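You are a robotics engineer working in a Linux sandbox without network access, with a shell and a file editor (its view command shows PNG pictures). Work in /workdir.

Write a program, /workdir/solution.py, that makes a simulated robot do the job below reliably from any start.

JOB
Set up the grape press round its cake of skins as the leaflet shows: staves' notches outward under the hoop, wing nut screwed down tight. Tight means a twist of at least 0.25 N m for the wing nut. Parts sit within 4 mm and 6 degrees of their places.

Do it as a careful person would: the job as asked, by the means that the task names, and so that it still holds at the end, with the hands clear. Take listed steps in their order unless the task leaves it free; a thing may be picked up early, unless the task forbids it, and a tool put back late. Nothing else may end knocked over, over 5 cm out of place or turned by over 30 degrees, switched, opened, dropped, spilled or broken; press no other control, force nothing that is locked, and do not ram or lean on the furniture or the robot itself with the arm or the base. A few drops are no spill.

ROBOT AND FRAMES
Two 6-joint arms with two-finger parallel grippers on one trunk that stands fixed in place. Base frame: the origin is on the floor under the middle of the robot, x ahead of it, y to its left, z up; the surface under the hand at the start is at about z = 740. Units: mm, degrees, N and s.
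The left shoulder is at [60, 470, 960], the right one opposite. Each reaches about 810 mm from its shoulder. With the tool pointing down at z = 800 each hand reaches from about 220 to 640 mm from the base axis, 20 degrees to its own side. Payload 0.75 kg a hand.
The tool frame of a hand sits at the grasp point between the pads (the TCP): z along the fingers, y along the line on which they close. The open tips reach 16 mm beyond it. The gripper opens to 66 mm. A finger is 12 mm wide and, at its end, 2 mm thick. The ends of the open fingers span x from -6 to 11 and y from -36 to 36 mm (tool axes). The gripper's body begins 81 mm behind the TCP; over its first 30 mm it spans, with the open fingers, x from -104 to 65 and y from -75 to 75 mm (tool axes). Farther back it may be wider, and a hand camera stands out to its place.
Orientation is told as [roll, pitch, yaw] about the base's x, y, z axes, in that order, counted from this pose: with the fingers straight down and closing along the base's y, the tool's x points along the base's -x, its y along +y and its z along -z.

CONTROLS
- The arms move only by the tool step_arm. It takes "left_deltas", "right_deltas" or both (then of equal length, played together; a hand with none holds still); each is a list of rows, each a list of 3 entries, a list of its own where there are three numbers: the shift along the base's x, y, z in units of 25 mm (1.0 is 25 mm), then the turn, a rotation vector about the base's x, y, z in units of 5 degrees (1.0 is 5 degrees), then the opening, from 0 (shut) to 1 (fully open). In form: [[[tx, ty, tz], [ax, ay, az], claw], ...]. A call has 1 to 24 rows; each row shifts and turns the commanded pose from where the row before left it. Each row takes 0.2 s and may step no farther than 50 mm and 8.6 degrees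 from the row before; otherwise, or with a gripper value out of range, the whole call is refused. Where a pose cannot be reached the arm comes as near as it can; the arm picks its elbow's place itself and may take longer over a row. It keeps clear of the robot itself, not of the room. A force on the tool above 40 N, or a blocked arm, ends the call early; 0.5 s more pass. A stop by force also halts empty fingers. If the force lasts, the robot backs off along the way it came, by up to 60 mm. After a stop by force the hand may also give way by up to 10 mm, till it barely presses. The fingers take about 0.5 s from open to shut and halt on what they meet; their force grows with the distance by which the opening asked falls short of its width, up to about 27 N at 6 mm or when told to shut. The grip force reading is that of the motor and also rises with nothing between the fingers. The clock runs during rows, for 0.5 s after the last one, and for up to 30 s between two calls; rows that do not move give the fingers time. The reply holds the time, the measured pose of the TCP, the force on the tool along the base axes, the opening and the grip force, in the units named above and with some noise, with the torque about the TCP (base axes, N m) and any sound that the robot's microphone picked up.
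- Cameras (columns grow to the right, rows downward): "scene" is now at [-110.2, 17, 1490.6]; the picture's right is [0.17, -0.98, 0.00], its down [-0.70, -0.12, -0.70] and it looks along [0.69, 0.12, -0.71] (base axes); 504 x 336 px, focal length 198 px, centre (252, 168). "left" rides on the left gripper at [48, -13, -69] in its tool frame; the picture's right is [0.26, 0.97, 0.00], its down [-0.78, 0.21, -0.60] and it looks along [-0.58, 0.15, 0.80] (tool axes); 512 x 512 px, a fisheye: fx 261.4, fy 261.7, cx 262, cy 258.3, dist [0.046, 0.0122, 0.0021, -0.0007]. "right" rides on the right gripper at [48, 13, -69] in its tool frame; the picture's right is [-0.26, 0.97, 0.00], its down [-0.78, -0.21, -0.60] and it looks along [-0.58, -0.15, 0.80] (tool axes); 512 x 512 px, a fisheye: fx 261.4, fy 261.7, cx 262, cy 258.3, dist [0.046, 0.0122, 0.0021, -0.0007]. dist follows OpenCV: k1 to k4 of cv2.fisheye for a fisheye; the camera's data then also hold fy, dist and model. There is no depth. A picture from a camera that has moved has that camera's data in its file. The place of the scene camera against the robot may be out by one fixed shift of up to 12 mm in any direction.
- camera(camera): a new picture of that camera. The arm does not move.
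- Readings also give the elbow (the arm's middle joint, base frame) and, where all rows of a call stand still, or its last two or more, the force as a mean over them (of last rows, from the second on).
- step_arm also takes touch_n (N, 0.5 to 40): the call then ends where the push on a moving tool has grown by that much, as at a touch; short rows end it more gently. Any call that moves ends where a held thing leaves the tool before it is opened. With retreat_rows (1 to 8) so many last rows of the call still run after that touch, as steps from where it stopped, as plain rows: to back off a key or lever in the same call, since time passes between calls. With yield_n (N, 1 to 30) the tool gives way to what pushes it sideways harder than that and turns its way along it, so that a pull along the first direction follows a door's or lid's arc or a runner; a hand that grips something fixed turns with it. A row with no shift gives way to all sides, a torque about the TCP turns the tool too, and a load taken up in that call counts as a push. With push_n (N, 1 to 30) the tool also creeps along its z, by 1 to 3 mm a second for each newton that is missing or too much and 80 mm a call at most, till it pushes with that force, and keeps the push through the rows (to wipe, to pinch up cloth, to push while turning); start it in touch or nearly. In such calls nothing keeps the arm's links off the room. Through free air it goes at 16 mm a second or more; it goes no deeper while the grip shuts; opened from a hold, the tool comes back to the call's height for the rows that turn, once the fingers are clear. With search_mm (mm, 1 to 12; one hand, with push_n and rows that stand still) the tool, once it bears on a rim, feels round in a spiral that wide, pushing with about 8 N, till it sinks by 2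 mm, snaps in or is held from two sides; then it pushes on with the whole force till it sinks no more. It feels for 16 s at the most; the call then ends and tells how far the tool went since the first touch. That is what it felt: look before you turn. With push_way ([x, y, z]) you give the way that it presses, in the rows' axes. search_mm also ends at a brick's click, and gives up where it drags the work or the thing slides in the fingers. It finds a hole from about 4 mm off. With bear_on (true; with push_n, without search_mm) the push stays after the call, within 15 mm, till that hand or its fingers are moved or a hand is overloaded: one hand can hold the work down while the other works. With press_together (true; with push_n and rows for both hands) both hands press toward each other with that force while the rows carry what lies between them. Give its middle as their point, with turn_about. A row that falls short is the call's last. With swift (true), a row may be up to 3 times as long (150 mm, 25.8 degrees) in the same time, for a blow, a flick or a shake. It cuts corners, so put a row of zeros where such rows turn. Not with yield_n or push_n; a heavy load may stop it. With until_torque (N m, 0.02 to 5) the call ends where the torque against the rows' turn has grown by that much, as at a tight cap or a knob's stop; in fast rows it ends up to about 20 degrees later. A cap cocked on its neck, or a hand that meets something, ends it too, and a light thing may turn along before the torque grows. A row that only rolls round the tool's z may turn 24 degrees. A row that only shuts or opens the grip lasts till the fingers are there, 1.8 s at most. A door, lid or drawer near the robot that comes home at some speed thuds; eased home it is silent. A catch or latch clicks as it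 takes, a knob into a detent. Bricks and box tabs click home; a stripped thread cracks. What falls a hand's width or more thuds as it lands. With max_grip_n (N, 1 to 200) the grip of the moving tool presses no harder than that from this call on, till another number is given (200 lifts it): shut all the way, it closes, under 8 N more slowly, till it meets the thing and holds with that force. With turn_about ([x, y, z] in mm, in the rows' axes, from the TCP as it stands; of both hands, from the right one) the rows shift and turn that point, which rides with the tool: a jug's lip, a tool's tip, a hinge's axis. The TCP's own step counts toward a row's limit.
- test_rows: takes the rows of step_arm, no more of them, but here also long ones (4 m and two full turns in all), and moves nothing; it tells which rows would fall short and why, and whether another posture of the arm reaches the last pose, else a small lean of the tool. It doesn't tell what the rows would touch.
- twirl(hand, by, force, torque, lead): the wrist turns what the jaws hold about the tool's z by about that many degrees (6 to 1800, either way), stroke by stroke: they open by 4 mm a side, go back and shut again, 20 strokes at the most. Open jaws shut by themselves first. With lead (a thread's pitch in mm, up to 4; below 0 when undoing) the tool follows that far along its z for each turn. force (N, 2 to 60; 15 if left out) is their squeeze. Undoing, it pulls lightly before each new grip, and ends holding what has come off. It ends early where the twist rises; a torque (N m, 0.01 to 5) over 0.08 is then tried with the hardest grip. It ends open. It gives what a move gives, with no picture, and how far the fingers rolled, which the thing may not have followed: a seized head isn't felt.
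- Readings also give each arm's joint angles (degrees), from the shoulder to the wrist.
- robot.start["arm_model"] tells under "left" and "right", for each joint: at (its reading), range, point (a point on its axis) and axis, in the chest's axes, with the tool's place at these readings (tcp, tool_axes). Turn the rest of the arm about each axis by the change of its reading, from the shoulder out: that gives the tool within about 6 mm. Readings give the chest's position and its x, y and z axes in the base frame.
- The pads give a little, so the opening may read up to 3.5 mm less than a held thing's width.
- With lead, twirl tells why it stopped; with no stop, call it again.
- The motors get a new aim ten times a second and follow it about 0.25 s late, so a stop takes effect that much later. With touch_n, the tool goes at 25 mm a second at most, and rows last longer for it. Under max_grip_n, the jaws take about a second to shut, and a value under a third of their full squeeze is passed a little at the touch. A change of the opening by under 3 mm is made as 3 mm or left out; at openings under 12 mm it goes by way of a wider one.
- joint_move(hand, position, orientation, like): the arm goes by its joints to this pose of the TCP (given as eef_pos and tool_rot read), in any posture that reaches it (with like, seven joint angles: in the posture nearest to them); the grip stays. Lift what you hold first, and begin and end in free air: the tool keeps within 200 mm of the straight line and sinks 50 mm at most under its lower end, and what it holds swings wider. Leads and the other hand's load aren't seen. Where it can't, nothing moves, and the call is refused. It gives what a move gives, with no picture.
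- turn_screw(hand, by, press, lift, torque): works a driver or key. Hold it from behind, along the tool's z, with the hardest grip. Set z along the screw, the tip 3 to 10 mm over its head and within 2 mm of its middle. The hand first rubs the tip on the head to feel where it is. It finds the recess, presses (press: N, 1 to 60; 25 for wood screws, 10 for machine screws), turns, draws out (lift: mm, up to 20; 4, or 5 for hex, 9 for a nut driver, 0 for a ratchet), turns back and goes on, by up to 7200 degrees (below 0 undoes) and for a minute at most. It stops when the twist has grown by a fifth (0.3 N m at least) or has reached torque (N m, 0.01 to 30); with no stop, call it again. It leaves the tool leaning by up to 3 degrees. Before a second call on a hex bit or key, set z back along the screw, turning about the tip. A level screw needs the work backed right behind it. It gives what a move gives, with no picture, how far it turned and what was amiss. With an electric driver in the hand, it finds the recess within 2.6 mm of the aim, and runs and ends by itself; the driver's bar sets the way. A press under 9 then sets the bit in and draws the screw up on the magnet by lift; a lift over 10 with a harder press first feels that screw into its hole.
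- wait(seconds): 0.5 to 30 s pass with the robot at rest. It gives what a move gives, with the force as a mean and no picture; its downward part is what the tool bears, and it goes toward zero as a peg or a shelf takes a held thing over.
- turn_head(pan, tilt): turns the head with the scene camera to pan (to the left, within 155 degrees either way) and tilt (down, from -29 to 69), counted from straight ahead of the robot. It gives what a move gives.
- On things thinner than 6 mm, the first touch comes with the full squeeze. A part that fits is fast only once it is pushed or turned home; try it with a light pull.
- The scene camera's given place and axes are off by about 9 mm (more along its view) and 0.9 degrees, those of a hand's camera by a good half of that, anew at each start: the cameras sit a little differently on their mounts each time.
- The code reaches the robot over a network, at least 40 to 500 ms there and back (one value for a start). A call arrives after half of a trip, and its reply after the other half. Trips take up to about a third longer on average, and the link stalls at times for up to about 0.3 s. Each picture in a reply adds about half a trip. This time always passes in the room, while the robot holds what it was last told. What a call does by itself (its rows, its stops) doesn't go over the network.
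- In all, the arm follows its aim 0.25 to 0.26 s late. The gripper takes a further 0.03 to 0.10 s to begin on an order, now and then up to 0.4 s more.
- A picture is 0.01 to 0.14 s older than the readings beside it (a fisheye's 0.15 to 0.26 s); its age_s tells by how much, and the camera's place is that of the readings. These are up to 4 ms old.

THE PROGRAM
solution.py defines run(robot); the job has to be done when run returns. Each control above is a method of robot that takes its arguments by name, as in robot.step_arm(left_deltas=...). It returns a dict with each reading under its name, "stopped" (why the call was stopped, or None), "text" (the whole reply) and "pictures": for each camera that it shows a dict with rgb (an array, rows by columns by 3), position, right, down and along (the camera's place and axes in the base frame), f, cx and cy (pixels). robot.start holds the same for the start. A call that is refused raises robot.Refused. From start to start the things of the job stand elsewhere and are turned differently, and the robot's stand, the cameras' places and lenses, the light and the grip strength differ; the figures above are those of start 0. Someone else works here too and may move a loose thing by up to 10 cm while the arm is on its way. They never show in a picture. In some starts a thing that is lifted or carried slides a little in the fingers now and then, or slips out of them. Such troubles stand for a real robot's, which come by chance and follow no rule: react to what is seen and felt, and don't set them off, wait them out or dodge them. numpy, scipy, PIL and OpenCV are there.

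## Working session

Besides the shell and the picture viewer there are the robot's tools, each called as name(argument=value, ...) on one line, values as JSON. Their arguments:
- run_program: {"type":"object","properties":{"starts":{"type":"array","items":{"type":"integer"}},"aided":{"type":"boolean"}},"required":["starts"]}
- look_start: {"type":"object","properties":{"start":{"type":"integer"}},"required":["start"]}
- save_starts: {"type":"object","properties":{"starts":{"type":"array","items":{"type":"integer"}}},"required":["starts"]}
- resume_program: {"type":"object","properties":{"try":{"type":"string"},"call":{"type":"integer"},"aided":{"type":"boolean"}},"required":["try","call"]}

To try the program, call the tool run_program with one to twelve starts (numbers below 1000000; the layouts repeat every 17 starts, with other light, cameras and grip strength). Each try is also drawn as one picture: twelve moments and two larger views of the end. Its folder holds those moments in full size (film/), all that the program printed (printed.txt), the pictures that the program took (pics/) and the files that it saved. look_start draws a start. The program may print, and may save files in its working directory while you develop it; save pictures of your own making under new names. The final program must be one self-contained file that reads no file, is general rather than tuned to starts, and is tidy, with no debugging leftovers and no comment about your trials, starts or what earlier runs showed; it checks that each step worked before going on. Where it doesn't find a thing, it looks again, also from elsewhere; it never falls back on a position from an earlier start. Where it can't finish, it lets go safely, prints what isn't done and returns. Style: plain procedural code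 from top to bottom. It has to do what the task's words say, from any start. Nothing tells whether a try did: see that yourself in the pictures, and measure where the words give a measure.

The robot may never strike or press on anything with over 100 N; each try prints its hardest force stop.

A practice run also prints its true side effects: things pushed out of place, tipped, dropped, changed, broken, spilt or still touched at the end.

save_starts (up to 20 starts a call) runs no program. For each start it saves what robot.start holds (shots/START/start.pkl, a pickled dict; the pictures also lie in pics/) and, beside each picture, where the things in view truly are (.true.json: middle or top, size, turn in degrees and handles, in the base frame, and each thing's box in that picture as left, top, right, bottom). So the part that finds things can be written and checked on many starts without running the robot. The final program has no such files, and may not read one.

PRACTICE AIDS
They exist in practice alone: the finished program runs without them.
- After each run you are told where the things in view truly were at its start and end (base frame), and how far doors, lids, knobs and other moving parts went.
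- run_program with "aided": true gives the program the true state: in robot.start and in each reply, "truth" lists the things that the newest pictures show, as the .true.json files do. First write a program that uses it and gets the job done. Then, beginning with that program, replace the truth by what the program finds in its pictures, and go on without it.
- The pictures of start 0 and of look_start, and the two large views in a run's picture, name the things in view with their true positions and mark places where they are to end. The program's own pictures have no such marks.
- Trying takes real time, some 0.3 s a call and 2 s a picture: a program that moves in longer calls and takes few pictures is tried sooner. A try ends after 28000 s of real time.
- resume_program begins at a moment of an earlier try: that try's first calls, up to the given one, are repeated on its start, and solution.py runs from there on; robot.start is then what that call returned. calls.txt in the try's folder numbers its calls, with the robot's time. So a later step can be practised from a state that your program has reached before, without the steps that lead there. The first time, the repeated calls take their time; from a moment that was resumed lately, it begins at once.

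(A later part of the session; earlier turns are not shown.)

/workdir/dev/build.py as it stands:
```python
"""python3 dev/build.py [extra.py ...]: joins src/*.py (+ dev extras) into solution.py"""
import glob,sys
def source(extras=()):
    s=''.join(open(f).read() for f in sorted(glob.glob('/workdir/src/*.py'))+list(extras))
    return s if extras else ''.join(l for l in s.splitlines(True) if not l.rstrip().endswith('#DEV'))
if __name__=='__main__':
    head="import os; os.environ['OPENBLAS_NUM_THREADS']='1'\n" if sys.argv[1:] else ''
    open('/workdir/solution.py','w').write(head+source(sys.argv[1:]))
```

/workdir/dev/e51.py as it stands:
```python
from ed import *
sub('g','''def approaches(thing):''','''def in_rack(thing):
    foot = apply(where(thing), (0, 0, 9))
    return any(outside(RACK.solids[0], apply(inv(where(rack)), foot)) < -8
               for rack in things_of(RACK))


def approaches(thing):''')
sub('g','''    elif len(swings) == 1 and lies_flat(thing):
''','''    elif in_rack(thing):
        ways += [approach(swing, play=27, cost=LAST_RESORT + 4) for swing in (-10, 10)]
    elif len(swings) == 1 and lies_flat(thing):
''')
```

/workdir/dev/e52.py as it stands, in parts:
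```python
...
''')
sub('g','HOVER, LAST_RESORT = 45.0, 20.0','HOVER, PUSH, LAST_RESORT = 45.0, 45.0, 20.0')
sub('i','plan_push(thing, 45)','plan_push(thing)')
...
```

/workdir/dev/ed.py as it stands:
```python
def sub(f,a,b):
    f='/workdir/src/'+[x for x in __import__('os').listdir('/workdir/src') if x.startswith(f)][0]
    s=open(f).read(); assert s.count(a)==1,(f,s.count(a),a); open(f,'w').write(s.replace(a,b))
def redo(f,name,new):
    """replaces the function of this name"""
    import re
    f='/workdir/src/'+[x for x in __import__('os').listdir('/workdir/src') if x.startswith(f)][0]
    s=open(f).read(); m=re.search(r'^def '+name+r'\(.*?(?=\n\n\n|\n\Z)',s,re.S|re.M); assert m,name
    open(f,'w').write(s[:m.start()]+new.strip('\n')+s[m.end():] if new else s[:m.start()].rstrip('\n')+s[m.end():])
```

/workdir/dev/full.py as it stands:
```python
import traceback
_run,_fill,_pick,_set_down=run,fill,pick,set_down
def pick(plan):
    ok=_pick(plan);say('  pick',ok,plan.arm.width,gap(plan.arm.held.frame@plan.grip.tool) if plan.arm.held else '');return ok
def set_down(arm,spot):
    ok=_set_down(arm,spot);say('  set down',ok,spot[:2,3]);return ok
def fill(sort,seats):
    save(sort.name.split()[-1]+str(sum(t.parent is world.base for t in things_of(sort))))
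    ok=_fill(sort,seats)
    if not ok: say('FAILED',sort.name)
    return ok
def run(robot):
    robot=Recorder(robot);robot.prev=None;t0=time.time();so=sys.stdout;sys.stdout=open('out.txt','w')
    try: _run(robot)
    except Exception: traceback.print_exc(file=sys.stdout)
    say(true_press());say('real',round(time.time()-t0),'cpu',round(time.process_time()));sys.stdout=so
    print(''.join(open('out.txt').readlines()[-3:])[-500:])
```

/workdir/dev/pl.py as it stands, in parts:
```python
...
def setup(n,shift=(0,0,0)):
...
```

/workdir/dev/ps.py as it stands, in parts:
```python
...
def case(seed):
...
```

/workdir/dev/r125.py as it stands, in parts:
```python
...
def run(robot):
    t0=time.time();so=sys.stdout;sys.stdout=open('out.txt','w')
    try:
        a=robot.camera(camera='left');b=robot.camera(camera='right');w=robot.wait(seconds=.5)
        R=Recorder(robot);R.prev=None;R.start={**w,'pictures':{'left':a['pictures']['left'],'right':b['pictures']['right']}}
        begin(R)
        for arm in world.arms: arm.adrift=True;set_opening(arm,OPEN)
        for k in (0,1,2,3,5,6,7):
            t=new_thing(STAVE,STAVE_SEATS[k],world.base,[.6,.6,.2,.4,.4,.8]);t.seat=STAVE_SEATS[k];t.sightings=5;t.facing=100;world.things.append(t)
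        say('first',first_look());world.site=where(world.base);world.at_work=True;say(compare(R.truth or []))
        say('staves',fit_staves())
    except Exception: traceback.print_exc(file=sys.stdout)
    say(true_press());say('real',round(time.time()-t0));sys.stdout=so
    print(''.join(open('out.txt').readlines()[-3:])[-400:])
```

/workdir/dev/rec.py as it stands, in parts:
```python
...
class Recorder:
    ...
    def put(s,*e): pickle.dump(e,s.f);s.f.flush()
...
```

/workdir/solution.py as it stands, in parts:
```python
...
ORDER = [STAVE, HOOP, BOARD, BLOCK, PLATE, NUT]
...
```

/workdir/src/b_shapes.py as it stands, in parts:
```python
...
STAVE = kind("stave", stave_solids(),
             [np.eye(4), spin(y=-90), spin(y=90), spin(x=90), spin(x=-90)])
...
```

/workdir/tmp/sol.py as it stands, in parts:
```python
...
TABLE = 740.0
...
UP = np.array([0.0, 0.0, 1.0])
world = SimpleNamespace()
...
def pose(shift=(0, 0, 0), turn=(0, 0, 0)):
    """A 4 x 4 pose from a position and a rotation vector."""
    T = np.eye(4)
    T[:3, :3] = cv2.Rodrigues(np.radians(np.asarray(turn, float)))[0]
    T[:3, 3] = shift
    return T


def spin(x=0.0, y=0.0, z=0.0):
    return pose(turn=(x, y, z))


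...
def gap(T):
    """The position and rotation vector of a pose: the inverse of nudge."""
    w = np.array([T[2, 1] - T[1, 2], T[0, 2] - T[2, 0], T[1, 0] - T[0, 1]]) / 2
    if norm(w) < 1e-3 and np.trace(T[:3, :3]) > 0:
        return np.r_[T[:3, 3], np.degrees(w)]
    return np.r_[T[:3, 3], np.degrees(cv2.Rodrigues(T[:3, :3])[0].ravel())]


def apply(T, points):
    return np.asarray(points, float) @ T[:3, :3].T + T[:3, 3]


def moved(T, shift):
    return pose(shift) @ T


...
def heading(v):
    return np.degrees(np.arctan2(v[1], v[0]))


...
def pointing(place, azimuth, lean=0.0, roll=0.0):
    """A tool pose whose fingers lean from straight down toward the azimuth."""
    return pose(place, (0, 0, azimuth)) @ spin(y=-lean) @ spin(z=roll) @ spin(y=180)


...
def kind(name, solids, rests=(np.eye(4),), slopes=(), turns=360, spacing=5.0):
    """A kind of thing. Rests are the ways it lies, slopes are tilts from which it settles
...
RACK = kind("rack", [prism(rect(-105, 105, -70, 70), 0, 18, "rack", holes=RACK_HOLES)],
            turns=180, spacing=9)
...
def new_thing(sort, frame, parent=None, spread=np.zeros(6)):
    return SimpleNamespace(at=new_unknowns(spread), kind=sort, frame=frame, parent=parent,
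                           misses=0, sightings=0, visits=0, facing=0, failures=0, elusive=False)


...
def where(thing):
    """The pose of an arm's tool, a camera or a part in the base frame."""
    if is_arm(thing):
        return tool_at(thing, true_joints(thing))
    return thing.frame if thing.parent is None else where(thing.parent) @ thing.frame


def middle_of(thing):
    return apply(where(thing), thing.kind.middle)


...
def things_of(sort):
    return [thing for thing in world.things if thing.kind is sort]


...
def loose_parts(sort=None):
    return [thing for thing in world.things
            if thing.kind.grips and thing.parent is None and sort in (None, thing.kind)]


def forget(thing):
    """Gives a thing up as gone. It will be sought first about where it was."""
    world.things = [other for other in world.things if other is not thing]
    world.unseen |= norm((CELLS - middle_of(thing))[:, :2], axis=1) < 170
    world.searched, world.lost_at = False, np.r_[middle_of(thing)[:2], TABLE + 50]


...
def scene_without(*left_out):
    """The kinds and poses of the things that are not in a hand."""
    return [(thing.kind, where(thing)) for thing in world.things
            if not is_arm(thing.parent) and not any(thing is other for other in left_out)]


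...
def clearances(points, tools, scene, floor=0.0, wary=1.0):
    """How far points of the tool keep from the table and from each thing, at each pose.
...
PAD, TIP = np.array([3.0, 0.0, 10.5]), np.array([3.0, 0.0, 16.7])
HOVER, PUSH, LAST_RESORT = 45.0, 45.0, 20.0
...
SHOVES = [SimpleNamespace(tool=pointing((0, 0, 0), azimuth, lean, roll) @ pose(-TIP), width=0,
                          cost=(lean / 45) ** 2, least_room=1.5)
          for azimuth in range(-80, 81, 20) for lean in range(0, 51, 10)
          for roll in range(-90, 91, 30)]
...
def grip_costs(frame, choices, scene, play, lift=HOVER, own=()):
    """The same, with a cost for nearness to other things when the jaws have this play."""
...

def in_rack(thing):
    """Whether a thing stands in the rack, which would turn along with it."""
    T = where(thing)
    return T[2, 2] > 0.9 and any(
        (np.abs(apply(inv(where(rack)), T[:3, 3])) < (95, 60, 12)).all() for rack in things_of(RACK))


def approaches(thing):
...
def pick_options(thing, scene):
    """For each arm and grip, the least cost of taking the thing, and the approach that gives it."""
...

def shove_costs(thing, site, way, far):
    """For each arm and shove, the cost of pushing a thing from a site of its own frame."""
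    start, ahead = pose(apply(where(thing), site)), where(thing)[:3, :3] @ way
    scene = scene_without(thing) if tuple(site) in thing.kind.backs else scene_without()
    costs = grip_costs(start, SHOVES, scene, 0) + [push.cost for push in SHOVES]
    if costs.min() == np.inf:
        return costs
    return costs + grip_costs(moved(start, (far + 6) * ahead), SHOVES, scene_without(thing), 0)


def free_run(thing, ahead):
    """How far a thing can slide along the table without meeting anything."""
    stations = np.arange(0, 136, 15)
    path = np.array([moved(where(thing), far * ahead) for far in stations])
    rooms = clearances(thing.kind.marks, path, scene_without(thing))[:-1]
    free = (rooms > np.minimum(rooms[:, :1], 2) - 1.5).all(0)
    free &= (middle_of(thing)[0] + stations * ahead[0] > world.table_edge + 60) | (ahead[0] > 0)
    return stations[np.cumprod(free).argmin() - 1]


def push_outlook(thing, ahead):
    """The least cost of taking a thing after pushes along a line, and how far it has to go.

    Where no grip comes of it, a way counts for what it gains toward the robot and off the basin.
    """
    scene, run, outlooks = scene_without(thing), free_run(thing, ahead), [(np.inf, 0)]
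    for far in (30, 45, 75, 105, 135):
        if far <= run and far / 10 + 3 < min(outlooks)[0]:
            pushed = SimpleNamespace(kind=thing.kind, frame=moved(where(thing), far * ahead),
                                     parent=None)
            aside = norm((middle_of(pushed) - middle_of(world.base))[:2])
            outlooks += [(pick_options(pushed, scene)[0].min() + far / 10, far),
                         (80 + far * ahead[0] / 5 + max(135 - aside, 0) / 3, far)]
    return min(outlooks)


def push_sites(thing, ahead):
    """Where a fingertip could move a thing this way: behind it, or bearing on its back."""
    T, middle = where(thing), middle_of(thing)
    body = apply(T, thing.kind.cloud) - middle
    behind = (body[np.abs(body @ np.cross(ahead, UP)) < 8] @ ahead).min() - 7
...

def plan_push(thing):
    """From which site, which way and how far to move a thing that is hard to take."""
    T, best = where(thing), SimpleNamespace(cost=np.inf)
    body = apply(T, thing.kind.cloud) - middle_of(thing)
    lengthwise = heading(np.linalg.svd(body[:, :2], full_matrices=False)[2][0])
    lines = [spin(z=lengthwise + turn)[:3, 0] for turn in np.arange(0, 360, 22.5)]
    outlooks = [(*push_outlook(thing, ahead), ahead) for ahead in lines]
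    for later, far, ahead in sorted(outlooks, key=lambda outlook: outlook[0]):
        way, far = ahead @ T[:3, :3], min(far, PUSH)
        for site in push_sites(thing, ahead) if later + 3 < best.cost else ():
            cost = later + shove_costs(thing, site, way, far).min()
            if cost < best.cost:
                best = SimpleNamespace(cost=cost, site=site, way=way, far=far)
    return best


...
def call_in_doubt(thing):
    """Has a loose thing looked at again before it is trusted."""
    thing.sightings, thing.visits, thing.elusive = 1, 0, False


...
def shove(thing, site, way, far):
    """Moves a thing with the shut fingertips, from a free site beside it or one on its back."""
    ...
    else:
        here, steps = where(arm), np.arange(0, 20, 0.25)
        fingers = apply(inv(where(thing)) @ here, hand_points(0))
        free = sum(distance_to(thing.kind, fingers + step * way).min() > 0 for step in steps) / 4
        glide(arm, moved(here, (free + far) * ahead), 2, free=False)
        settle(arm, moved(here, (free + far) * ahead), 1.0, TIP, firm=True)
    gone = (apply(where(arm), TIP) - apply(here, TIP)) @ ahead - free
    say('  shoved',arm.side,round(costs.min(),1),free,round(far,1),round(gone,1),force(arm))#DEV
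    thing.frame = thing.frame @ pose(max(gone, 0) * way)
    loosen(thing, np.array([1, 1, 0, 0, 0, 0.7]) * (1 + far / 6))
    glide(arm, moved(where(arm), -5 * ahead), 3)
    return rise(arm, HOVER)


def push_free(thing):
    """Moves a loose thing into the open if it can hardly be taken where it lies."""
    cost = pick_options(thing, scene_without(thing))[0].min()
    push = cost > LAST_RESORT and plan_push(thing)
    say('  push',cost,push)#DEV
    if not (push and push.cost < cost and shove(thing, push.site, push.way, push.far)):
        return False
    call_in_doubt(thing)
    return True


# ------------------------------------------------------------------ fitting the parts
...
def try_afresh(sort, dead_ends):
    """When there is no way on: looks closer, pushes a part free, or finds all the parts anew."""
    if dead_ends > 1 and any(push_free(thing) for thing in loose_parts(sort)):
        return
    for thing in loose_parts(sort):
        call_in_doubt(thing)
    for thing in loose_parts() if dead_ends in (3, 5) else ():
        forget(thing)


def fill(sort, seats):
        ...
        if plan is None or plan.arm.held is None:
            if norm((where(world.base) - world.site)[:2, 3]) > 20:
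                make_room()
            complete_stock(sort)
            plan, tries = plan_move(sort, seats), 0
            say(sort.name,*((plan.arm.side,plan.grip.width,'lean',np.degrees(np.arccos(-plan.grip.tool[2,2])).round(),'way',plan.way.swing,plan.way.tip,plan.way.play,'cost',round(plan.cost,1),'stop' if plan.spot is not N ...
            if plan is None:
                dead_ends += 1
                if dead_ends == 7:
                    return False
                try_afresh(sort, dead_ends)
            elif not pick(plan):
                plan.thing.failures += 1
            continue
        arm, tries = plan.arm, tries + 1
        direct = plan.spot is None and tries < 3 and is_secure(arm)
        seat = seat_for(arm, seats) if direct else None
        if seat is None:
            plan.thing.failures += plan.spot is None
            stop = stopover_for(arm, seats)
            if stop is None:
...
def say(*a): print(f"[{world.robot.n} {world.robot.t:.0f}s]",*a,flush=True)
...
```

```bash
cd /workdir/dev; cat lg.py; python3 lg.py 053:125 155 168 | cut -c1-220; cat pv.py; cat pn.py
```

```text
"""lg.py run lo hi: calls"""
from h import *
L=load(sys.argv[1]);n=None
first=[k['n'] for nm,k,r in L if nm=='world'][0];n=first-(L[1][0]!='world')
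for nm,k,r in L[1:]:
    if nm=='world': continue
    n+=1
    if int(sys.argv[2])<=n<=int(sys.argv[3]):
        s='left' if 'left_deltas' in k or k.get('camera')=='left' or k.get('hand')=='left' else 'right'
        if nm=='camera': print(n,'cam',s[0]);continue
        rows=k.get(s+'_deltas',[])
        print(n,s[0],len(rows),f"o{rows[-1][2]*66:.0f}",'w',r[s+'_grip_width'],r[s+'_eef_pos'],r[s+'_contact_force'],r['stopped'] or '', 'OOR' if 'out of reach' in r['text'] else '',[l for l in r['text'].split('\n') if 'sound' in l] or '')
155 cam l
156 l 3 o0 w 0.0 [479.0, 118.4, 888.7] [-4.9, 1.7, -0.2]   
157 l 11 o0 w 0.0 [424.7, 37.1, 818.2] [5.0, -4.9, -1.8]   
158 cam l
159 l 4 o0 w 0.0 [426.2, 36.0, 783.4] [-2.8, 3.4, 1.8]   
160 l 2 o0 w 0.0 [426.1, 35.6, 783.5] [-3.0, 4.9, 1.1]   
161 l 2 o0 w 0.0 [427.2, 34.7, 783.9] [-2.6, 2.6, 0.5]   
162 cam l
163 l 3 o0 w 0.0 [428.1, 36.3, 770.7] [-0.2, -1.4, 2.5]   
164 l 5 o0 w 0.0 [429.6, 34.6, 769.6] [0.0, 1.0, 8.6]   
165 l 16 o0 w 0.0 [396.6, 35.8, 763.4] [3.6, -4.8, -2.9]   
166 l 3 o0 w 0.0 [400.9, 35.0, 765.7] [-4.3, 3.5, 0.7]   
167 l 7 o0 w 0.0 [403.1, 34.0, 810.1] [0.3, -0.3, -3.5]   
168 l 7 o0 w 0.0 [411.3, 34.0, 902.4] [0.8, -1.0, -2.8]   
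"""pv.py run first last [zoom half-size] [cols] [size]: pictures of these calls with the estimates"""
from h import *
a=sys.argv;lo,hi=int(a[2]),int(a[3]);z=int(a[4]) if len(a)>4 else 256;c=int(a[5]) if len(a)>5 else 4;size=int(a[6]) if len(a)>6 else 1400//c;ims=[]
for n,get in pictures(a[1]):
    if lo<=n<=hi:
        pic=get();h=pic.arm.held
        im=drawn(pic,[] if 'raw' in a else None,size,None if z==256 else (pixel(pic,apply(inv(where(pic.camera)),middle_of(h) if h else apply(where(pic.arm),PAD))),z));cv2.putText(im,str(n),(3,14),0,.5,(255,255,0));ims.append(im)
sheet(ims,min(c,len(ims)))
"""pn.py half cols size run:start,n,n ...: chosen pictures with the estimates"""
from h import *
a=sys.argv;z,c,size=map(int,a[1:4]);ims=[]
for spec in a[4:]:
    run,*ns=spec.split(',')
    for n,get in pictures(run):
        if str(n) in ns:
            pic=get();h=pic.arm.held
            im=drawn(pic,None,size,None if z==256 else (pixel(pic,apply(inv(where(pic.camera)),apply(where(h),(0,0,30)) if h and h.kind is STAVE else middle_of(h) if h else apply(where(pic.arm),PAD))),z));cv2.putText(im,f'{run} {n}',(3,14),0,.5,(255,255,0));ims.append(im)
sheet(ims,min(c,len(ims)))
```

```bash
cd /workdir/dev; python3 pn.py 110 3 460 053:125,158,162,170,171,172,173 2>&1 | tail -3; python3 lg.py 053:125 250 258 | cut -c1-220;  python3 lg.py 053:125 318 326 | cut -c1-220
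```

```text
250 l 3 o0 w 0.0 [425.6, 34.1, 769.8] [-3.3, 3.9, 5.1]   
251 l 2 o0 w 0.0 [425.5, 33.8, 769.5] [0.8, -1.6, 6.5]   
252 l 2 o0 w 0.0 [425.4, 33.9, 769.5] [0.4, -0.7, 7.1]   
253 l 2 o0 w 0.0 [425.3, 34.0, 769.4] [0.4, -1.1, 8.1]   
254 l 2 o0 w 0.0 [425.3, 34.0, 769.4] [0.4, 0.1, 8.5]   
255 l 6 o0 w 0.0 [425.8, 33.2, 769.2] [-1.6, 1.9, 14.1]   
256 l 17 o0 w 0.0 [392.4, 35.6, 759.0] [3.8, -4.8, -2.3]   
257 l 3 o0 w 0.0 [393.7, 35.4, 758.1] [-6.4, 6.5, 6.0]   
258 l 7 o0 w 0.0 [396.4, 38.2, 800.7] [-0.7, -0.2, -2.5]   
318 l 3 o0 w 0.0 [426.5, 31.8, 769.7] [-3.4, 4.3, 4.9]   
319 l 2 o0 w 0.0 [427.0, 31.8, 770.1] [4.5, -5.3, -1.4]   
320 l 2 o0 w 0.0 [426.7, 32.6, 770.0] [4.5, -5.0, -1.1]   
321 l 2 o0 w 0.0 [426.2, 33.0, 769.7] [0.0, 0.6, 5.2]   
322 l 2 o0 w 0.0 [425.9, 33.0, 769.5] [1.2, -0.7, 7.3]   
323 l 6 o0 w 0.0 [427.3, 31.4, 769.3] [-2.0, 3.1, 16.0]   
324 l 16 o0 w 0.0 [394.4, 29.7, 764.0] [2.8, -3.8, -2.0]   
325 l 3 o0 w 0.0 [399.4, 29.8, 760.2] [-3.0, 4.3, 1.0]   
326 l 7 o0 w 0.0 [400.9, 30.7, 804.0] [-0.5, -0.3, -4.1]   
```

View /workdir/tmp/a.png

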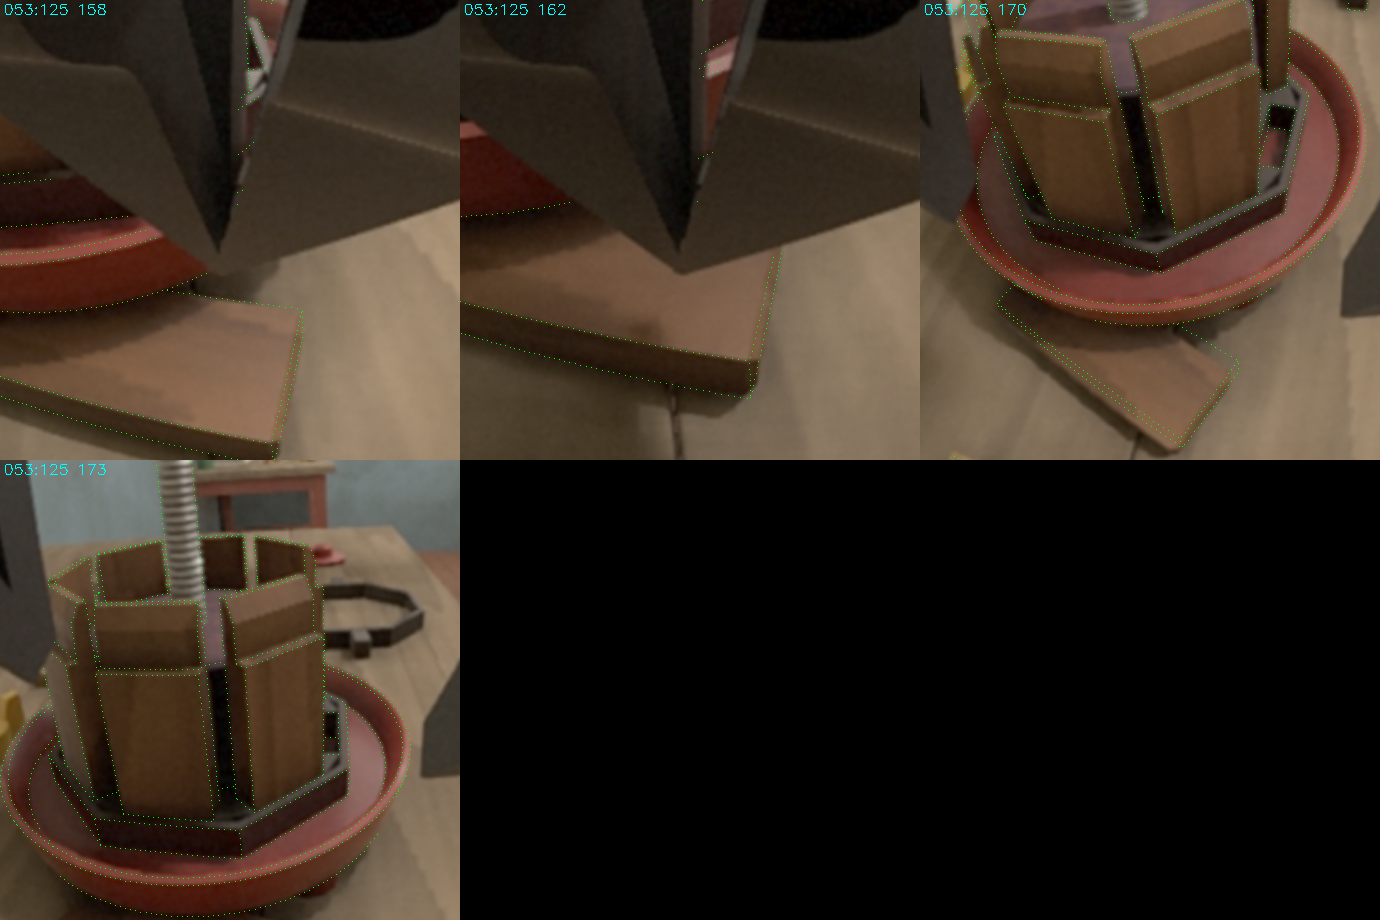

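```bash
cd /workdir; rm -rf src; cp -r tmp/src_before_e51 src; cd dev; python3 e51.py; cat > e54.py <<'EOF'
from ed import *
redo('g','in_rack','''
def in_rack(thing):
    """Whether a thing stands in the rack, which would turn along with it."""
    T = where(thing)
    places = [apply(inv(where(rack)), T[:3, 3]) for rack in things_of(RACK)]
    return T[2, 2] > 0.9 and any((np.abs(place) < (95, 60, 12)).all() for place in places)
''')
sub('g','HOVER, LAST_RESORT = 45.0, 20.0','HOVER, LAST_RESORT, PUSH, BEHIND = 45.0, 20.0, 45, 7')
redo('g','shove_costs','''
def shove_costs(thing, site, way, far):
    """For each arm and shove, the cost of pushing a thing from a site of its own frame."""
    start, ahead = pose(apply(where(thing), site)), where(thing)[:3, :3] @ way
    costs = grip_costs(start, SHOVES, scene_without(), 0) + [push.cost for push in SHOVES]
    if costs.min() == np.inf:
        return costs
    return costs + grip_costs(moved(start, (far + 6) * ahead), SHOVES, scene_without(thing), 0)


def pushed(thing, site, way, far):
    """The pose of a thing after a push: if that misses its middle, it turns about the fingertip."""
    sort, T = thing.kind, where(thing)
    step, spread = far / 8 * T[:3, :3] @ way, norm(sort.cloud - sort.middle, axis=1).mean()
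    for _ in range(8):
        contact = apply(T, site + BEHIND * way)
        lever = (contact - apply(T, sort.middle)) * [1, 1, 0]
        turn = np.degrees(np.cross(lever, step)) * UP / (spread ** 2 + lever @ lever)
        T = pose(contact + step, turn) @ pose(-contact) @ T
    return T


def pushes(thing):
    """Sites round a thing and ways to push it from them, in its own frame."""
    T, middle = where(thing), middle_of(thing)
    body = apply(T, thing.kind.cloud) - middle
    lengthwise = heading(np.linalg.svd(body[:, :2], full_matrices=False)[2][0])
    for azimuth in lengthwise + np.arange(0, 360, 22.5):
        ahead, across = spin(z=azimuth)[:3, :2].T
        for aside in np.array([0, -0.35, 0.35]) * np.ptp(body @ across):
            behind = (body[np.abs(body @ across - aside) < 8] @ ahead).min() - BEHIND
            site = middle + behind * ahead + aside * across + (body[:, 2].min() + 5) * UP
            yield apply(inv(T), site), ahead @ T[:3, :3]


def push_outlook(thing, site, way):
    """The least cost of taking a thing after it is pushed on in one line, and the length of that.

    Where no grip comes of it, a push counts for what it gains toward the robot and off the basin.
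    """
    sort, scene, outlooks = thing.kind, scene_without(thing), [(np.inf, 0)]
    lengths = np.arange(0, 3 * PUSH + 1, 15)
    path = np.array([pushed(thing, site, way, far) for far in lengths])
    rooms = clearances(sort.marks, path, scene)[:-1]
    free = (rooms > np.minimum(rooms[:, :1], 2) - 1.5).all(0)
    for far, T, clear in zip(lengths, path, free):
        middle, turn = apply(T, sort.middle), norm(gap(inv(path[0]) @ T)[3:])
        brink = min(world.table_edge + 60, middle_of(thing)[0] - 1)
        if not clear or turn > 45 or middle[0] < brink or far / 10 + 3 > min(outlooks)[0]:
            break
        if far in (30, 45, 75, 105, 135):
            gain = (middle_of(thing) - middle)[0] / 5
            gain += min(norm((middle - middle_of(world.base))[:2]), 135) / 3
            costs = pick_options(SimpleNamespace(kind=sort, frame=T, parent=None), scene)[0]
            outlooks.append((min(costs.min() + far / 10, 130 - gain), far))
    return min(outlooks)
''')
redo('g','plan_push','''
def plan_push(thing):
    """From which site, which way and how far to push a thing that is hard to take."""
    best = SimpleNamespace(cost=np.inf)
    for site, way in pushes(thing):
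        cost = shove_costs(thing, site, way, PUSH).min()
        if cost + 3 < best.cost:
            later, far = push_outlook(thing, site, way)
            if cost + later < best.cost:
                best = SimpleNamespace(cost=cost + later, site=site, way=way, far=min(far, PUSH))
    return best
''')
sub('i','    thing.frame = thing.frame @ pose(max(gone, 0) * way)\n','    thing.frame = pushed(thing, site, way, max(gone, 0))\n')
redo('i','push_free','''
def push_free(thing):
    """Pushes a loose thing into the open if it can hardly be taken where it lies."""
    cost = pick_options(thing, scene_without(thing))[0].min()
    push = cost > LAST_RESORT and plan_push(thing)
    say('  push',cost,push)#DEV
    if not (push and push.cost < cost and shove(thing, push.site, push.way, push.far)):
        return False
    call_in_doubt(thing)
    return True
''')
EOF
python3 e54.py; cat > ps2.py <<'EOF'
from ps import *
import sol
if os.environ.get('LEAN'):
    sol.SHOVES=[SimpleNamespace(tool=pointing((0, 0, 0), azimuth, lean, roll) @ pose(-TIP), width=0,cost=(lean / 45) ** 2, least_room=1.5)
          for azimuth in range(-80, 81, 20) for lean in range(0, 71, 10) for roll in range(-90, 91, 30)]
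for seed in map(int,sys.argv[1:]):
    th,seat=case(seed);t0=time.time();b=where(world.base)[:2,3];o=f'{seed} {(middle_of(th)[:2]-b).round()}';res='STUCK'
    for k in range(4):
        p=plan_push(th)
        if p.cost==np.inf: res='NOPUSH';break
        T=pushed(th,p.site,p.way,p.far);turn=norm(gap(inv(th.frame)@T)[3:]);th.frame=T;o+=f' {(middle_of(th)[:2]-b).round()}t{turn:.0f}c{p.cost:.0f}'
        c=pick_options(th,scene_without(th))[0].min()
        if c<np.inf: res=f'free{k+1} pick {c:.0f}';break
    print(o,res,f'{time.time()-t0:.0f}s',flush=True)
EOF
N="0 26 30 36 45 63 77 78 80 85 88 100 106 111 113 115"; S=($N); (timeout 570 python3 ps2.py ${S[@]:0:8} > ../tmp/q1.txt 2>&1 & timeout 570 python3 ps2.py ${S[@]:8} > ../tmp/q2.txt 2>&1; wait); cat ../tmp/q1.txt ../tmp/q2.txt
```

```text
0 [41. 87.] [-3. 75.]t0c37 [-36.  63.]t22c100 [-20.  69.]t27c118 NOPUSH 179s
26 [  51. -126.] [  69. -114.]t17c94 [  42. -108.]t40c96 [  72. -104.]t0c99 [ 101. -100.]t0c99 STUCK 60s
30 [ -66. -148.] [ -81. -123.]t0c11 free1 pick 5 42s
36 [-23.  92.] [ -8. 103.]t39c15 free1 pick 5 48s
45 [ 11. 100.] [-24.  96.]t22c94 [-55.  62.]t0c23 [-75.  44.]t40c101 [-93.  20.]t26c100 STUCK 206s
80 [  28. -126.] [  -8. -124.]t22c20 [ -26. -127.]t19c12 free2 pick 5 116s
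85 [-102.   62.] [-100.   92.]t0c21 free1 pick 13 78s
88 [-71. -67.] [-65. -80.]t25c12 free1 pick 6 65s
100 [-34.  96.] [-27. 106.]t27c17 free1 pick 11 60s
106 [-11. 111.] [-27.  97.]t16c21 free1 pick 14 41s
111 [-49. 130.] [-59. 115.]t27c12 free1 pick 6 54s
113 [  -1. -125.] [  16. -131.]t19c19 free1 pick 12 70s
115 [-89.  53.] [-79.  81.]t0c14 free1 pick 6 74s
```

```bash
cd /workdir/dev; cat > e55.py <<'EOF'
from ed import *
redo('g','push_outlook','''
def push_outlook(thing, site, way):
    """The least cost of taking a thing after it is pushed on in one line, and the length of that.

    The line ends at other things, at the table's edge, and where it would lead under the basin.
    Where no grip comes of it, a push counts for what it gains toward the robot and off the basin.
    """
    sort, scene, outlooks = thing.kind, scene_without(thing), [(np.inf, 0)]
    lengths = np.arange(0, 3 * PUSH + 1, 15)
    path = np.array([pushed(thing, site, way, far) for far in lengths])
    middles = np.array([apply(T, sort.middle)[:2] for T in path])
    apart = norm(middles - middle_of(world.base)[:2], axis=1)
    rooms = np.vstack([clearances(sort.marks, path, scene)[:-1], (apart - 100) / 3,
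                       middles[:, 0] - world.table_edge - 60])
    free = (rooms > np.minimum(rooms[:, :1], 2) - 1.5).all(0)
    gains = (middles[0, 0] - middles[:, 0]) / 5 + np.minimum(apart, 135) / 3
    for far, T, clear, gain in zip(lengths, path, free, gains):
        if not clear or norm(gap(inv(path[0]) @ T)[3:]) > 45 or far / 10 + 3 > min(outlooks)[0]:
            break
        if far in (30, 45, 75, 105, 135):
            costs = pick_options(SimpleNamespace(kind=sort, frame=T, parent=None), scene)[0]
            outlooks.append((min(costs.min() + far / 10, 130 - gain), far))
    return min(outlooks)
''')
sub('j','''            elif not pick(plan):
''','''            elif plan.thing.failures > 1 and push_free(plan.thing):
                plan.thing.failures = 0
            elif not pick(plan):
''')
sub('j','if dead_ends == 7:','if dead_ends == 9:')
sub('j','dead_ends in (3, 5)','dead_ends in (3, 6)')
EOF
python3 e55.py; cd ..; python3 - <<'EOF'
s=open('dev/r125.py').read()
s=s.replace("        say('first'","""        rest=STAVE.rests[2];t=new_thing(STAVE,pose((466,19,TABLE),(0,0,-21))@moved(rest,-apply(rest,STAVE.middle)*[1,1,0]),None,[4,4,.3,.2,.2,4]);put(t,t.frame,None,[4,4,.3,.2,.2,4]);t.sightings=3
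        _cs=globals()['complete_stock']
        def once(*a): globals()['complete_stock']=_cs;[forget(o) for o in loose_parts(STAVE)];world.things.append(t);_cs(*a)
        globals()['complete_stock']=once
        say('first'""")
open('dev/r125.py','w').write(s)
EOF
python3 dev/build.py dev/rec.py dev/full.py dev/r125.py; cd dev; (nohup timeout 900 python3 ps2.py 0 45 63 77 78 1 9 14 19 33 > ../tmp/q1.txt 2>&1 &) ; python3 -c "
from h import *
print(STAVE.rests[2].round(1))"
```

```text
[[ 0.   0.   1.   0. ]
 [ 0.   1.   0.   0. ]
 [-1.   0.   0.   6.1]
 [ 0.   0.   0.   1. ]]
```

resume_program(try="052_start125", call=625, aided=true)

```text
start 125: the program ran to its end; ended at 2162 s after 177 calls; force stops 0; side effects: none; picture: runs/054_start125/film.png
truly, at the start (base frame, mm): press base middle [474.0, -84.0, 840.0], turned -92.0 degrees; oak stave middle [543.0, 133.0, 791.0], turned -8.0 degrees; oak stave middle [585.0, 94.0, 791.0], turned 31.0 degrees; oak stave middle [648.0, 112.0, 791.0], turned 65.0 degrees; oak stave middle [535.0, 263.0, 791.0], turned -160.0 degrees; oak stave middle [364.0, 361.0, 791.0], turned -176.0 degrees; oak stave middle [335.0, -104.0, 791.0], turned 146.0 degrees; oak stave middle [644.0, -39.0, 791.0], turned 52.0 degrees; oak stave middle [582.0, 339.0, 791.0], turned -10.0 degrees; iron hoop middle [380.0, -343.0, 749.0], turned -87.0 degrees; half board middle [594.0, -246.0, 760.0], turned -74.0 degrees; dark block middle [635.0, -395.0, 752.0], turned -62.0 degrees; half board middle [527.0, -359.0, 760.0], turned 70.0 degrees; dark block middle [721.0, -521.0, 752.0], turned 103.0 degrees; pressure plate middle [397.0, -578.0, 750.0], turned 134.0 degrees; wing nut middle [623.0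, -111.0, 757.0], turned -115.0 degrees
truly, at the end (base frame, mm): press base middle [478.0, -91.0, 840.0], turned -94.0 degrees; oak stave middle [437.0, -45.0, 817.0], turned 131.0 degrees; oak stave middle [474.0, -152.0, 817.0], turned -94.0 degrees; oak stave middle [432.0, -131.0, 817.0], turned -139.0 degrees; oak stave middle [417.0, -87.0, 817.0], turned 176.0 degrees; oak stave middle [523.0, -51.0, 817.0], turned 41.0 degrees; oak stave middle [518.0, -137.0, 817.0], turned -49.0 degrees; oak stave middle [538.0, -95.0, 817.0], turned -4.0 degrees; oak stave middle [481.0, -30.0, 817.0], turned 86.0 degrees; iron hoop middle [380.0, -343.0, 749.0], turned -87.0 degrees; half board middle [594.0, -246.0, 760.0], turned -74.0 degrees; dark block middle [635.0, -395.0, 752.0], turned -62.0 degrees; half board middle [527.0, -359.0, 760.0], turned 70.0 degrees; dark block middle [721.0, -521.0, 752.0], turned 103.0 degrees; pressure plate middle [397.0, -578.0, 750.0], turned 134.0 degrees; wing nut middle [623.0, -111.0, 757.0], turned -115.0 degrees
[174 2161s] staves True
[174 2161s] base [478. -91.] -94.0 est[-3.2  3. ] 62/0 61/0 61/0 61/0 60/0 61/0 60/0 61/0
[174 2161s] real 505
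```

```bash
cd /workdir; cp tmp/final_a.py solution.py; cp -r src tmp/src_054; cut -c1-230 runs/054_start125/out.txt; cat tmp/q1.txt
```

```text
[45 1808s] first True
[45 1808s] pr(-0,1,-0) st(-1,1,-0)f100 st(0,1,-0)f100 st(-0,1,-0)f100 st(-1,1,4)Lf4 st(-1,2,-0)f100 st(0,1,-0)f100 st(-0,2,-0)f100 st(-1,1,-0)f100 ho(0,-1,-0) ha(0,1,-0) bl(1,1,0) ha(0,-0,0) bl(1,1,0) pr(1,-1,0) wi(1,1,-0) leaf[ 6
[45 1808s] checkpoint stave7
[45 1808s] stave NO PLAN [array([465.4,  19.9, 746. ])]
[54 1836s] stave NO PLAN [array([464.5,  21. , 746.1])]
[54 1836s]   push inf namespace(cost=np.float64(23.154261776864598), site=array([  1.1,  23.5, 107.7]), way=array([ 0. , -0.4, -0.9]), far=np.int64(30))
[54 1836s] shove [464.5  21.  746.1] [  1.1  23.5 107.7] [-1. -0.  0.] 30 [([466.0, 19.0, 746.0], 159.0, 90)]
[63 1885s]   shoved left 6.5 9.75 30 29.2 [ 5.8 -4.3 -3.5]
[66 1890s]   after True [434.3  21.9 745.9] [([452.0, 13.0, 746.0], 153.0, 90), ([433.0, 188.0, 749.0], -90.0, 0)]
[69 1896s] stave left 38 lean 120.0 way 0 0 11 cost 54.3 stop [449.6  15.7 745.9]
[86 1931s]   pick True 37.0 [  3.1  -0.3   1.9  -2.2 -15.8  -1. ]
[93 1975s]   before release [-0.2  0.1 -0.2 -0.3 -0.2  0. ] [ 0.5 -0.4  1. ]
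[96 1979s]   set down False [312.1 305.6]
[96 1979s] stave left 38 lean 50.0 way 0 0 22 cost 12.0 stop [327.9 304.1 745.8]
[104 2001s]   pick False 61.0 
[107 2008s] stave left 38 lean 50.0 way 0 0 22 cost 12.9 stop [331.1 302.3 746.1]
[120 2035s]   pick True 37.0 [-0.   0.   0.9  0.   0.   0.1]
[128 2060s]   before release [-0.2 -0.6 -0.3 -0.  -0.2  0.2] [-4.   4.8  2.1]
[131 2063s]   set down True [317.  30.]
[131 2063s] stave right 7 lean 20.0 way 0 0 22 cost 4.2  [316.7  32.2 790.9]
[149 2099s]   pick True 6.0 [ 0.1 -0.4  0.9 -0.4  0.   0.2]
[159 2122s]   entry -1 1 [-1.5  4.8 12.5] [-1.7 -1.2 11.7] [ 0.4 -6.4 13.8] [ 2.7  4.5 -0.5] 1.4 felt 1.4 [ 0.3 -0.   0.8]
[162 2127s]   seated? [-0.2 -1.3  0.6 -0.7 -0.4  0.1] ('true-base', array([-61.,   4.,  77.]), 176.0, 0, 'est', array([-60.9,   3.4,  77.6]))
[174 2161s]   leans 0 [ 0.3 -0.1  0.   0.2  0.1  0.  -0.1  0.1] 0.0/0 -0.1/0 0.0/0 0.9/0 0.8/0 -0.1/0 -0.6/0 -0.1/0
[174 2161s] staves True
[174 2161s] base [478. -91.] -94.0 est[-3.2  3. ] 62/0 61/0 61/0 61/0 60/0 61/0 60/0 61/0
[174 2161s] real 505
0 [41. 87.] [17. 95.]t31c99 [  5. 100.]t25c17 free2 pick 5 79s
45 [ 11. 100.] [-24.  96.]t22c94 [-56.  78.]t22c92 [-80.  61.]t26c95 [-58.  97.]t12c25 free4 pick 16 204s
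63 [ -5. 112.] [-48.  99.]t0c13 free1 pick 4 48s
77 [ 19. -97.] [  39. -101.]t40c104 [  65. -104.]t40c100 [  38. -104.]t40c94 [  64. -108.]t40c100 STUCK 67s
78 [-96.  15.] [-87.  59.]t0c23 free1 pick 13 54s
1 [125. -35.] [138.  -8.]t0c94 NOPUSH 24s
9 [108. -70.] NOPUSH 3s
14 [100.  82.] [82. 80.]t27c95 [109.  79.]t40c100 [138.  73.]t27c21 free3 pick 8 28s
19 [107.  15.] [118. -19.]t22c96 [101.  22.]t0c32 [107.  -7.]t26c99 [111. -31.]t31c98 STUCK 128s
33 [97. 16.] [105.  -7.]t31c101 [ 99. -31.]t31c100 NOPUSH 53s
```

```bash
cd /workdir; python3 dev/build.py; cp solution.py tmp/final_b.py; diff tmp/final_a.py tmp/final_b.py; awk 'length>100' solution.py; grep -n "say(\|#DEV\|open(\|truth" solution.py; python3 -m pyflakes solution.py 2>&1 | head; (cd dev; timeout 400 python3 mock.py 7 2>&1 | tail -5); cmp solution.py tmp/final_b.py && echo same
```

```text
1385c1385
< HOVER, LAST_RESORT = 45.0, 20.0
---
> HOVER, LAST_RESORT, PUSH, BEHIND = 45.0, 20.0, 45, 7
1507a1508,1514
> def in_rack(thing):
>     """Whether a thing stands in the rack, which would turn along with it."""
>     T = where(thing)
>     places = [apply(inv(where(rack)), T[:3, 3]) for rack in things_of(RACK)]
>     return T[2, 2] > 0.9 and any((np.abs(place) < (95, 60, 12)).all() for place in places)
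> 
> 
1515a1523,1524
>     elif in_rack(thing):
>         ways += [approach(swing, play=27, cost=LAST_RESORT + 4) for swing in (-10, 10)]
1693,1694c1702,1717
<     return (grip_costs(start, SHOVES, scene_without(), 0) + [push.cost for push in SHOVES]
<             + grip_costs(moved(start, (far + 6) * ahead), SHOVES, scene_without(thing), 0))
---
>     costs = grip_costs(start, SHOVES, scene_without(), 0) + [push.cost for push in SHOVES]
>     if costs.min() == np.inf:
>         return costs
>     return costs + grip_costs(moved(start, (far + 6) * ahead), SHOVES, scene_without(thing), 0)
> 
> 
> def pushed(thing, site, way, far):
>     """The pose of a thing after a push: if that misses its middle, it turns about the fingertip."""
>     sort, T = thing.kind, where(thing)
>     step, spread = far / 8 * T[:3, :3] @ way, norm(sort.cloud - sort.middle, axis=1).mean()
>     for _ in range(8):
>         contact = apply(T, site + BEHIND * way)
>         lever = (contact - apply(T, sort.middle)) * [1, 1, 0]
>         turn = np.degrees(np.cross(lever, step)) * UP / (spread ** 2 + lever @ lever)
>         T = pose(contact + step, turn) @ pose(-contact) @ T
>     return T
1697,1701c1720,1723
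< def plan_push(thing, far):
<     """From which site and which way to push a thing that no grip can take, to give it room."""
<     sort, T, scene = thing.kind, where(thing), scene_without(thing)
<     middle, best = middle_of(thing), SimpleNamespace(cost=np.inf)
<     body = apply(T, sort.cloud) - middle
---
> def pushes(thing):
>     """Sites round a thing and ways to push it from them, in its own frame."""
>     T, middle = where(thing), middle_of(thing)
>     body = apply(T, thing.kind.cloud) - middle
1704,1717c1726,1766
<         way, across = spin(z=azimuth)[:3, :2].T
<         path = np.array([moved(T, share * far * way) for share in np.linspace(0, 1, 4)])
<         room = clearances(sort.marks, path, scene)[:-1].min(0)
<         if room.min() < min(room[0], 2) - 1.5 or (middle + far * way)[0] < world.table_edge + 60:
<             continue
<         behind = (body[np.abs(body @ across) < 8] @ way).min() - 7
<         site = apply(inv(T), middle + behind * way + (body[:, 2].min() + 5) * UP)
<         cost = shove_costs(thing, site, way @ T[:3, :3], far).min()
<         if cost < best.cost:
<             pushed = SimpleNamespace(kind=sort, frame=path[-1], parent=None)
<             cost += min(pick_options(pushed, scene)[0].min(), 45 - room[-1])
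<             if cost < best.cost:
<                 best = SimpleNamespace(cost=cost, site=site, way=way @ T[:3, :3])
<     return best if best.cost < np.inf else None
---
>         ahead, across = spin(z=azimuth)[:3, :2].T
>         for aside in np.array([0, -0.35, 0.35]) * np.ptp(body @ across):
>             behind = (body[np.abs(body @ across - aside) < 8] @ ahead).min() - BEHIND
>             site = middle + behind * ahead + aside * across + (body[:, 2].min() + 5) * UP
>             yield apply(inv(T), site), ahead @ T[:3, :3]
> 
> 
> def push_outlook(thing, site, way):
>     """The least cost of taking a thing after it is pushed on in one line, and the length of that.
> 
>     The line ends at other things, at the table's edge, and where it would lead under the basin.
>     Where no grip comes of it, a push counts for what it gains toward the robot and off the basin.
>     """
>     sort, scene, outlooks = thing.kind, scene_without(thing), [(np.inf, 0)]
>     lengths = np.arange(0, 3 * PUSH + 1, 15)
>     path = np.array([pushed(thing, site, way, far) for far in lengths])
>     middles = np.array([apply(T, sort.middle)[:2] for T in path])
>     apart = norm(middles - middle_of(world.base)[:2], axis=1)
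>     rooms = np.vstack([clearances(sort.marks, path, scene)[:-1], (apart - 100) / 3,
>                        middles[:, 0] - world.table_edge - 60])
>     free = (rooms > np.minimum(rooms[:, :1], 2) - 1.5).all(0)
>     gains = (middles[0, 0] - middles[:, 0]) / 5 + np.minimum(apart, 135) / 3
>     for far, T, clear, gain in zip(lengths, path, free, gains):
>         if not clear or norm(gap(inv(path[0]) @ T)[3:]) > 45 or far / 10 + 3 > min(outlooks)[0]:
>             break
>         if far in (30, 45, 75, 105, 135):
>             costs = pick_options(SimpleNamespace(kind=sort, frame=T, parent=None), scene)[0]
>             outlooks.append((min(costs.min() + far / 10, 130 - gain), far))
>     return min(outlooks)
> 
> 
> def plan_push(thing):
>     """From which site, which way and how far to push a thing that is hard to take."""
>     best = SimpleNamespace(cost=np.inf)
>     for site, way in pushes(thing):
>         cost = shove_costs(thing, site, way, PUSH).min()
>         if cost + 3 < best.cost:
>             later, far = push_outlook(thing, site, way)
>             if cost + later < best.cost:
>                 best = SimpleNamespace(cost=cost + later, site=site, way=way, far=min(far, PUSH))
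>     return best
2189c2238
<     thing.frame = thing.frame @ pose(max(gone, 0) * way)
---
>     thing.frame = pushed(thing, site, way, max(gone, 0))
2196,2199c2245,2248
<     """Pushes a loose thing into the open if no grip can take it where it lies."""
<     stuck = pick_options(thing, scene_without(thing))[0].min() == np.inf
<     push = stuck and plan_push(thing, 45)
<     if not (push and shove(thing, push.site, push.way, 45)):
---
>     """Pushes a loose thing into the open if it can hardly be taken where it lies."""
>     cost = pick_options(thing, scene_without(thing))[0].min()
>     push = cost > LAST_RESORT and plan_push(thing)
>     if not (push and push.cost < cost and shove(thing, push.site, push.way, push.far)):
2479c2528
<     for thing in loose_parts() if dead_ends in (3, 5) else ():
---
>     for thing in loose_parts() if dead_ends in (3, 6) else ():
2498c2547
<                 if dead_ends == 7:
---
>                 if dead_ends == 9:
2500a2550,2551
>             elif plan.thing.failures > 1 and push_free(plan.thing):
>                 plan.thing.failures = 0
python3.13: No module named pyflakes
[401 0s]   seated? [ 0.  0.  0.  0.  0. -0.] None
[505 0s]     twist 0.5 150.0 [ 0.2 -0.3  0.4]
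[509 0s]   tight right 14 1 -0.3
[519 0s]   blocks [ 0. -0.  0.] [ 0. -0.  0.]
The press is set up.
same
```

```bash
cd /workdir/dev; python3 - <<'EOF'
from pl import *
setup(7);rng=np.random.default_rng(1);n=0
for sort in ORDER:
    for i in range(150):
        R=np.eye(4);R[:3,:3]=Rotation.from_quat(rng.normal(size=4)).as_matrix()
        if i<len(sort.rests)*4: R=spin(z=rng.uniform(0,360))@sort.rests[i%len(sort.rests)]
        th=SimpleNamespace(kind=sort,frame=moved(R,(400,200,TABLE)),parent=None);n+=len(list(pushes(th)))
print(n)
way=np.array([-.6,.8,0]);print(gap(inv(where(world.base))@pushed(world.base,86*way+31*UP,way,40)))
for sort in ORDER[1:]:
    th=things_of(sort)[0];t0=time.time();p=plan_push(th);print(sort.name,round(p.cost,1),round(time.time()-t0))
EOF
cd ..; cmp solution.py tmp/final_b.py && echo same
```

```text
43200
[-24.  32.   0.   0.   0.   0.]
hoop 5.8 15
half board 6.1 26
block 5.8 22
pressure plate 5.5 31
wing nut 96.5 7
same
```

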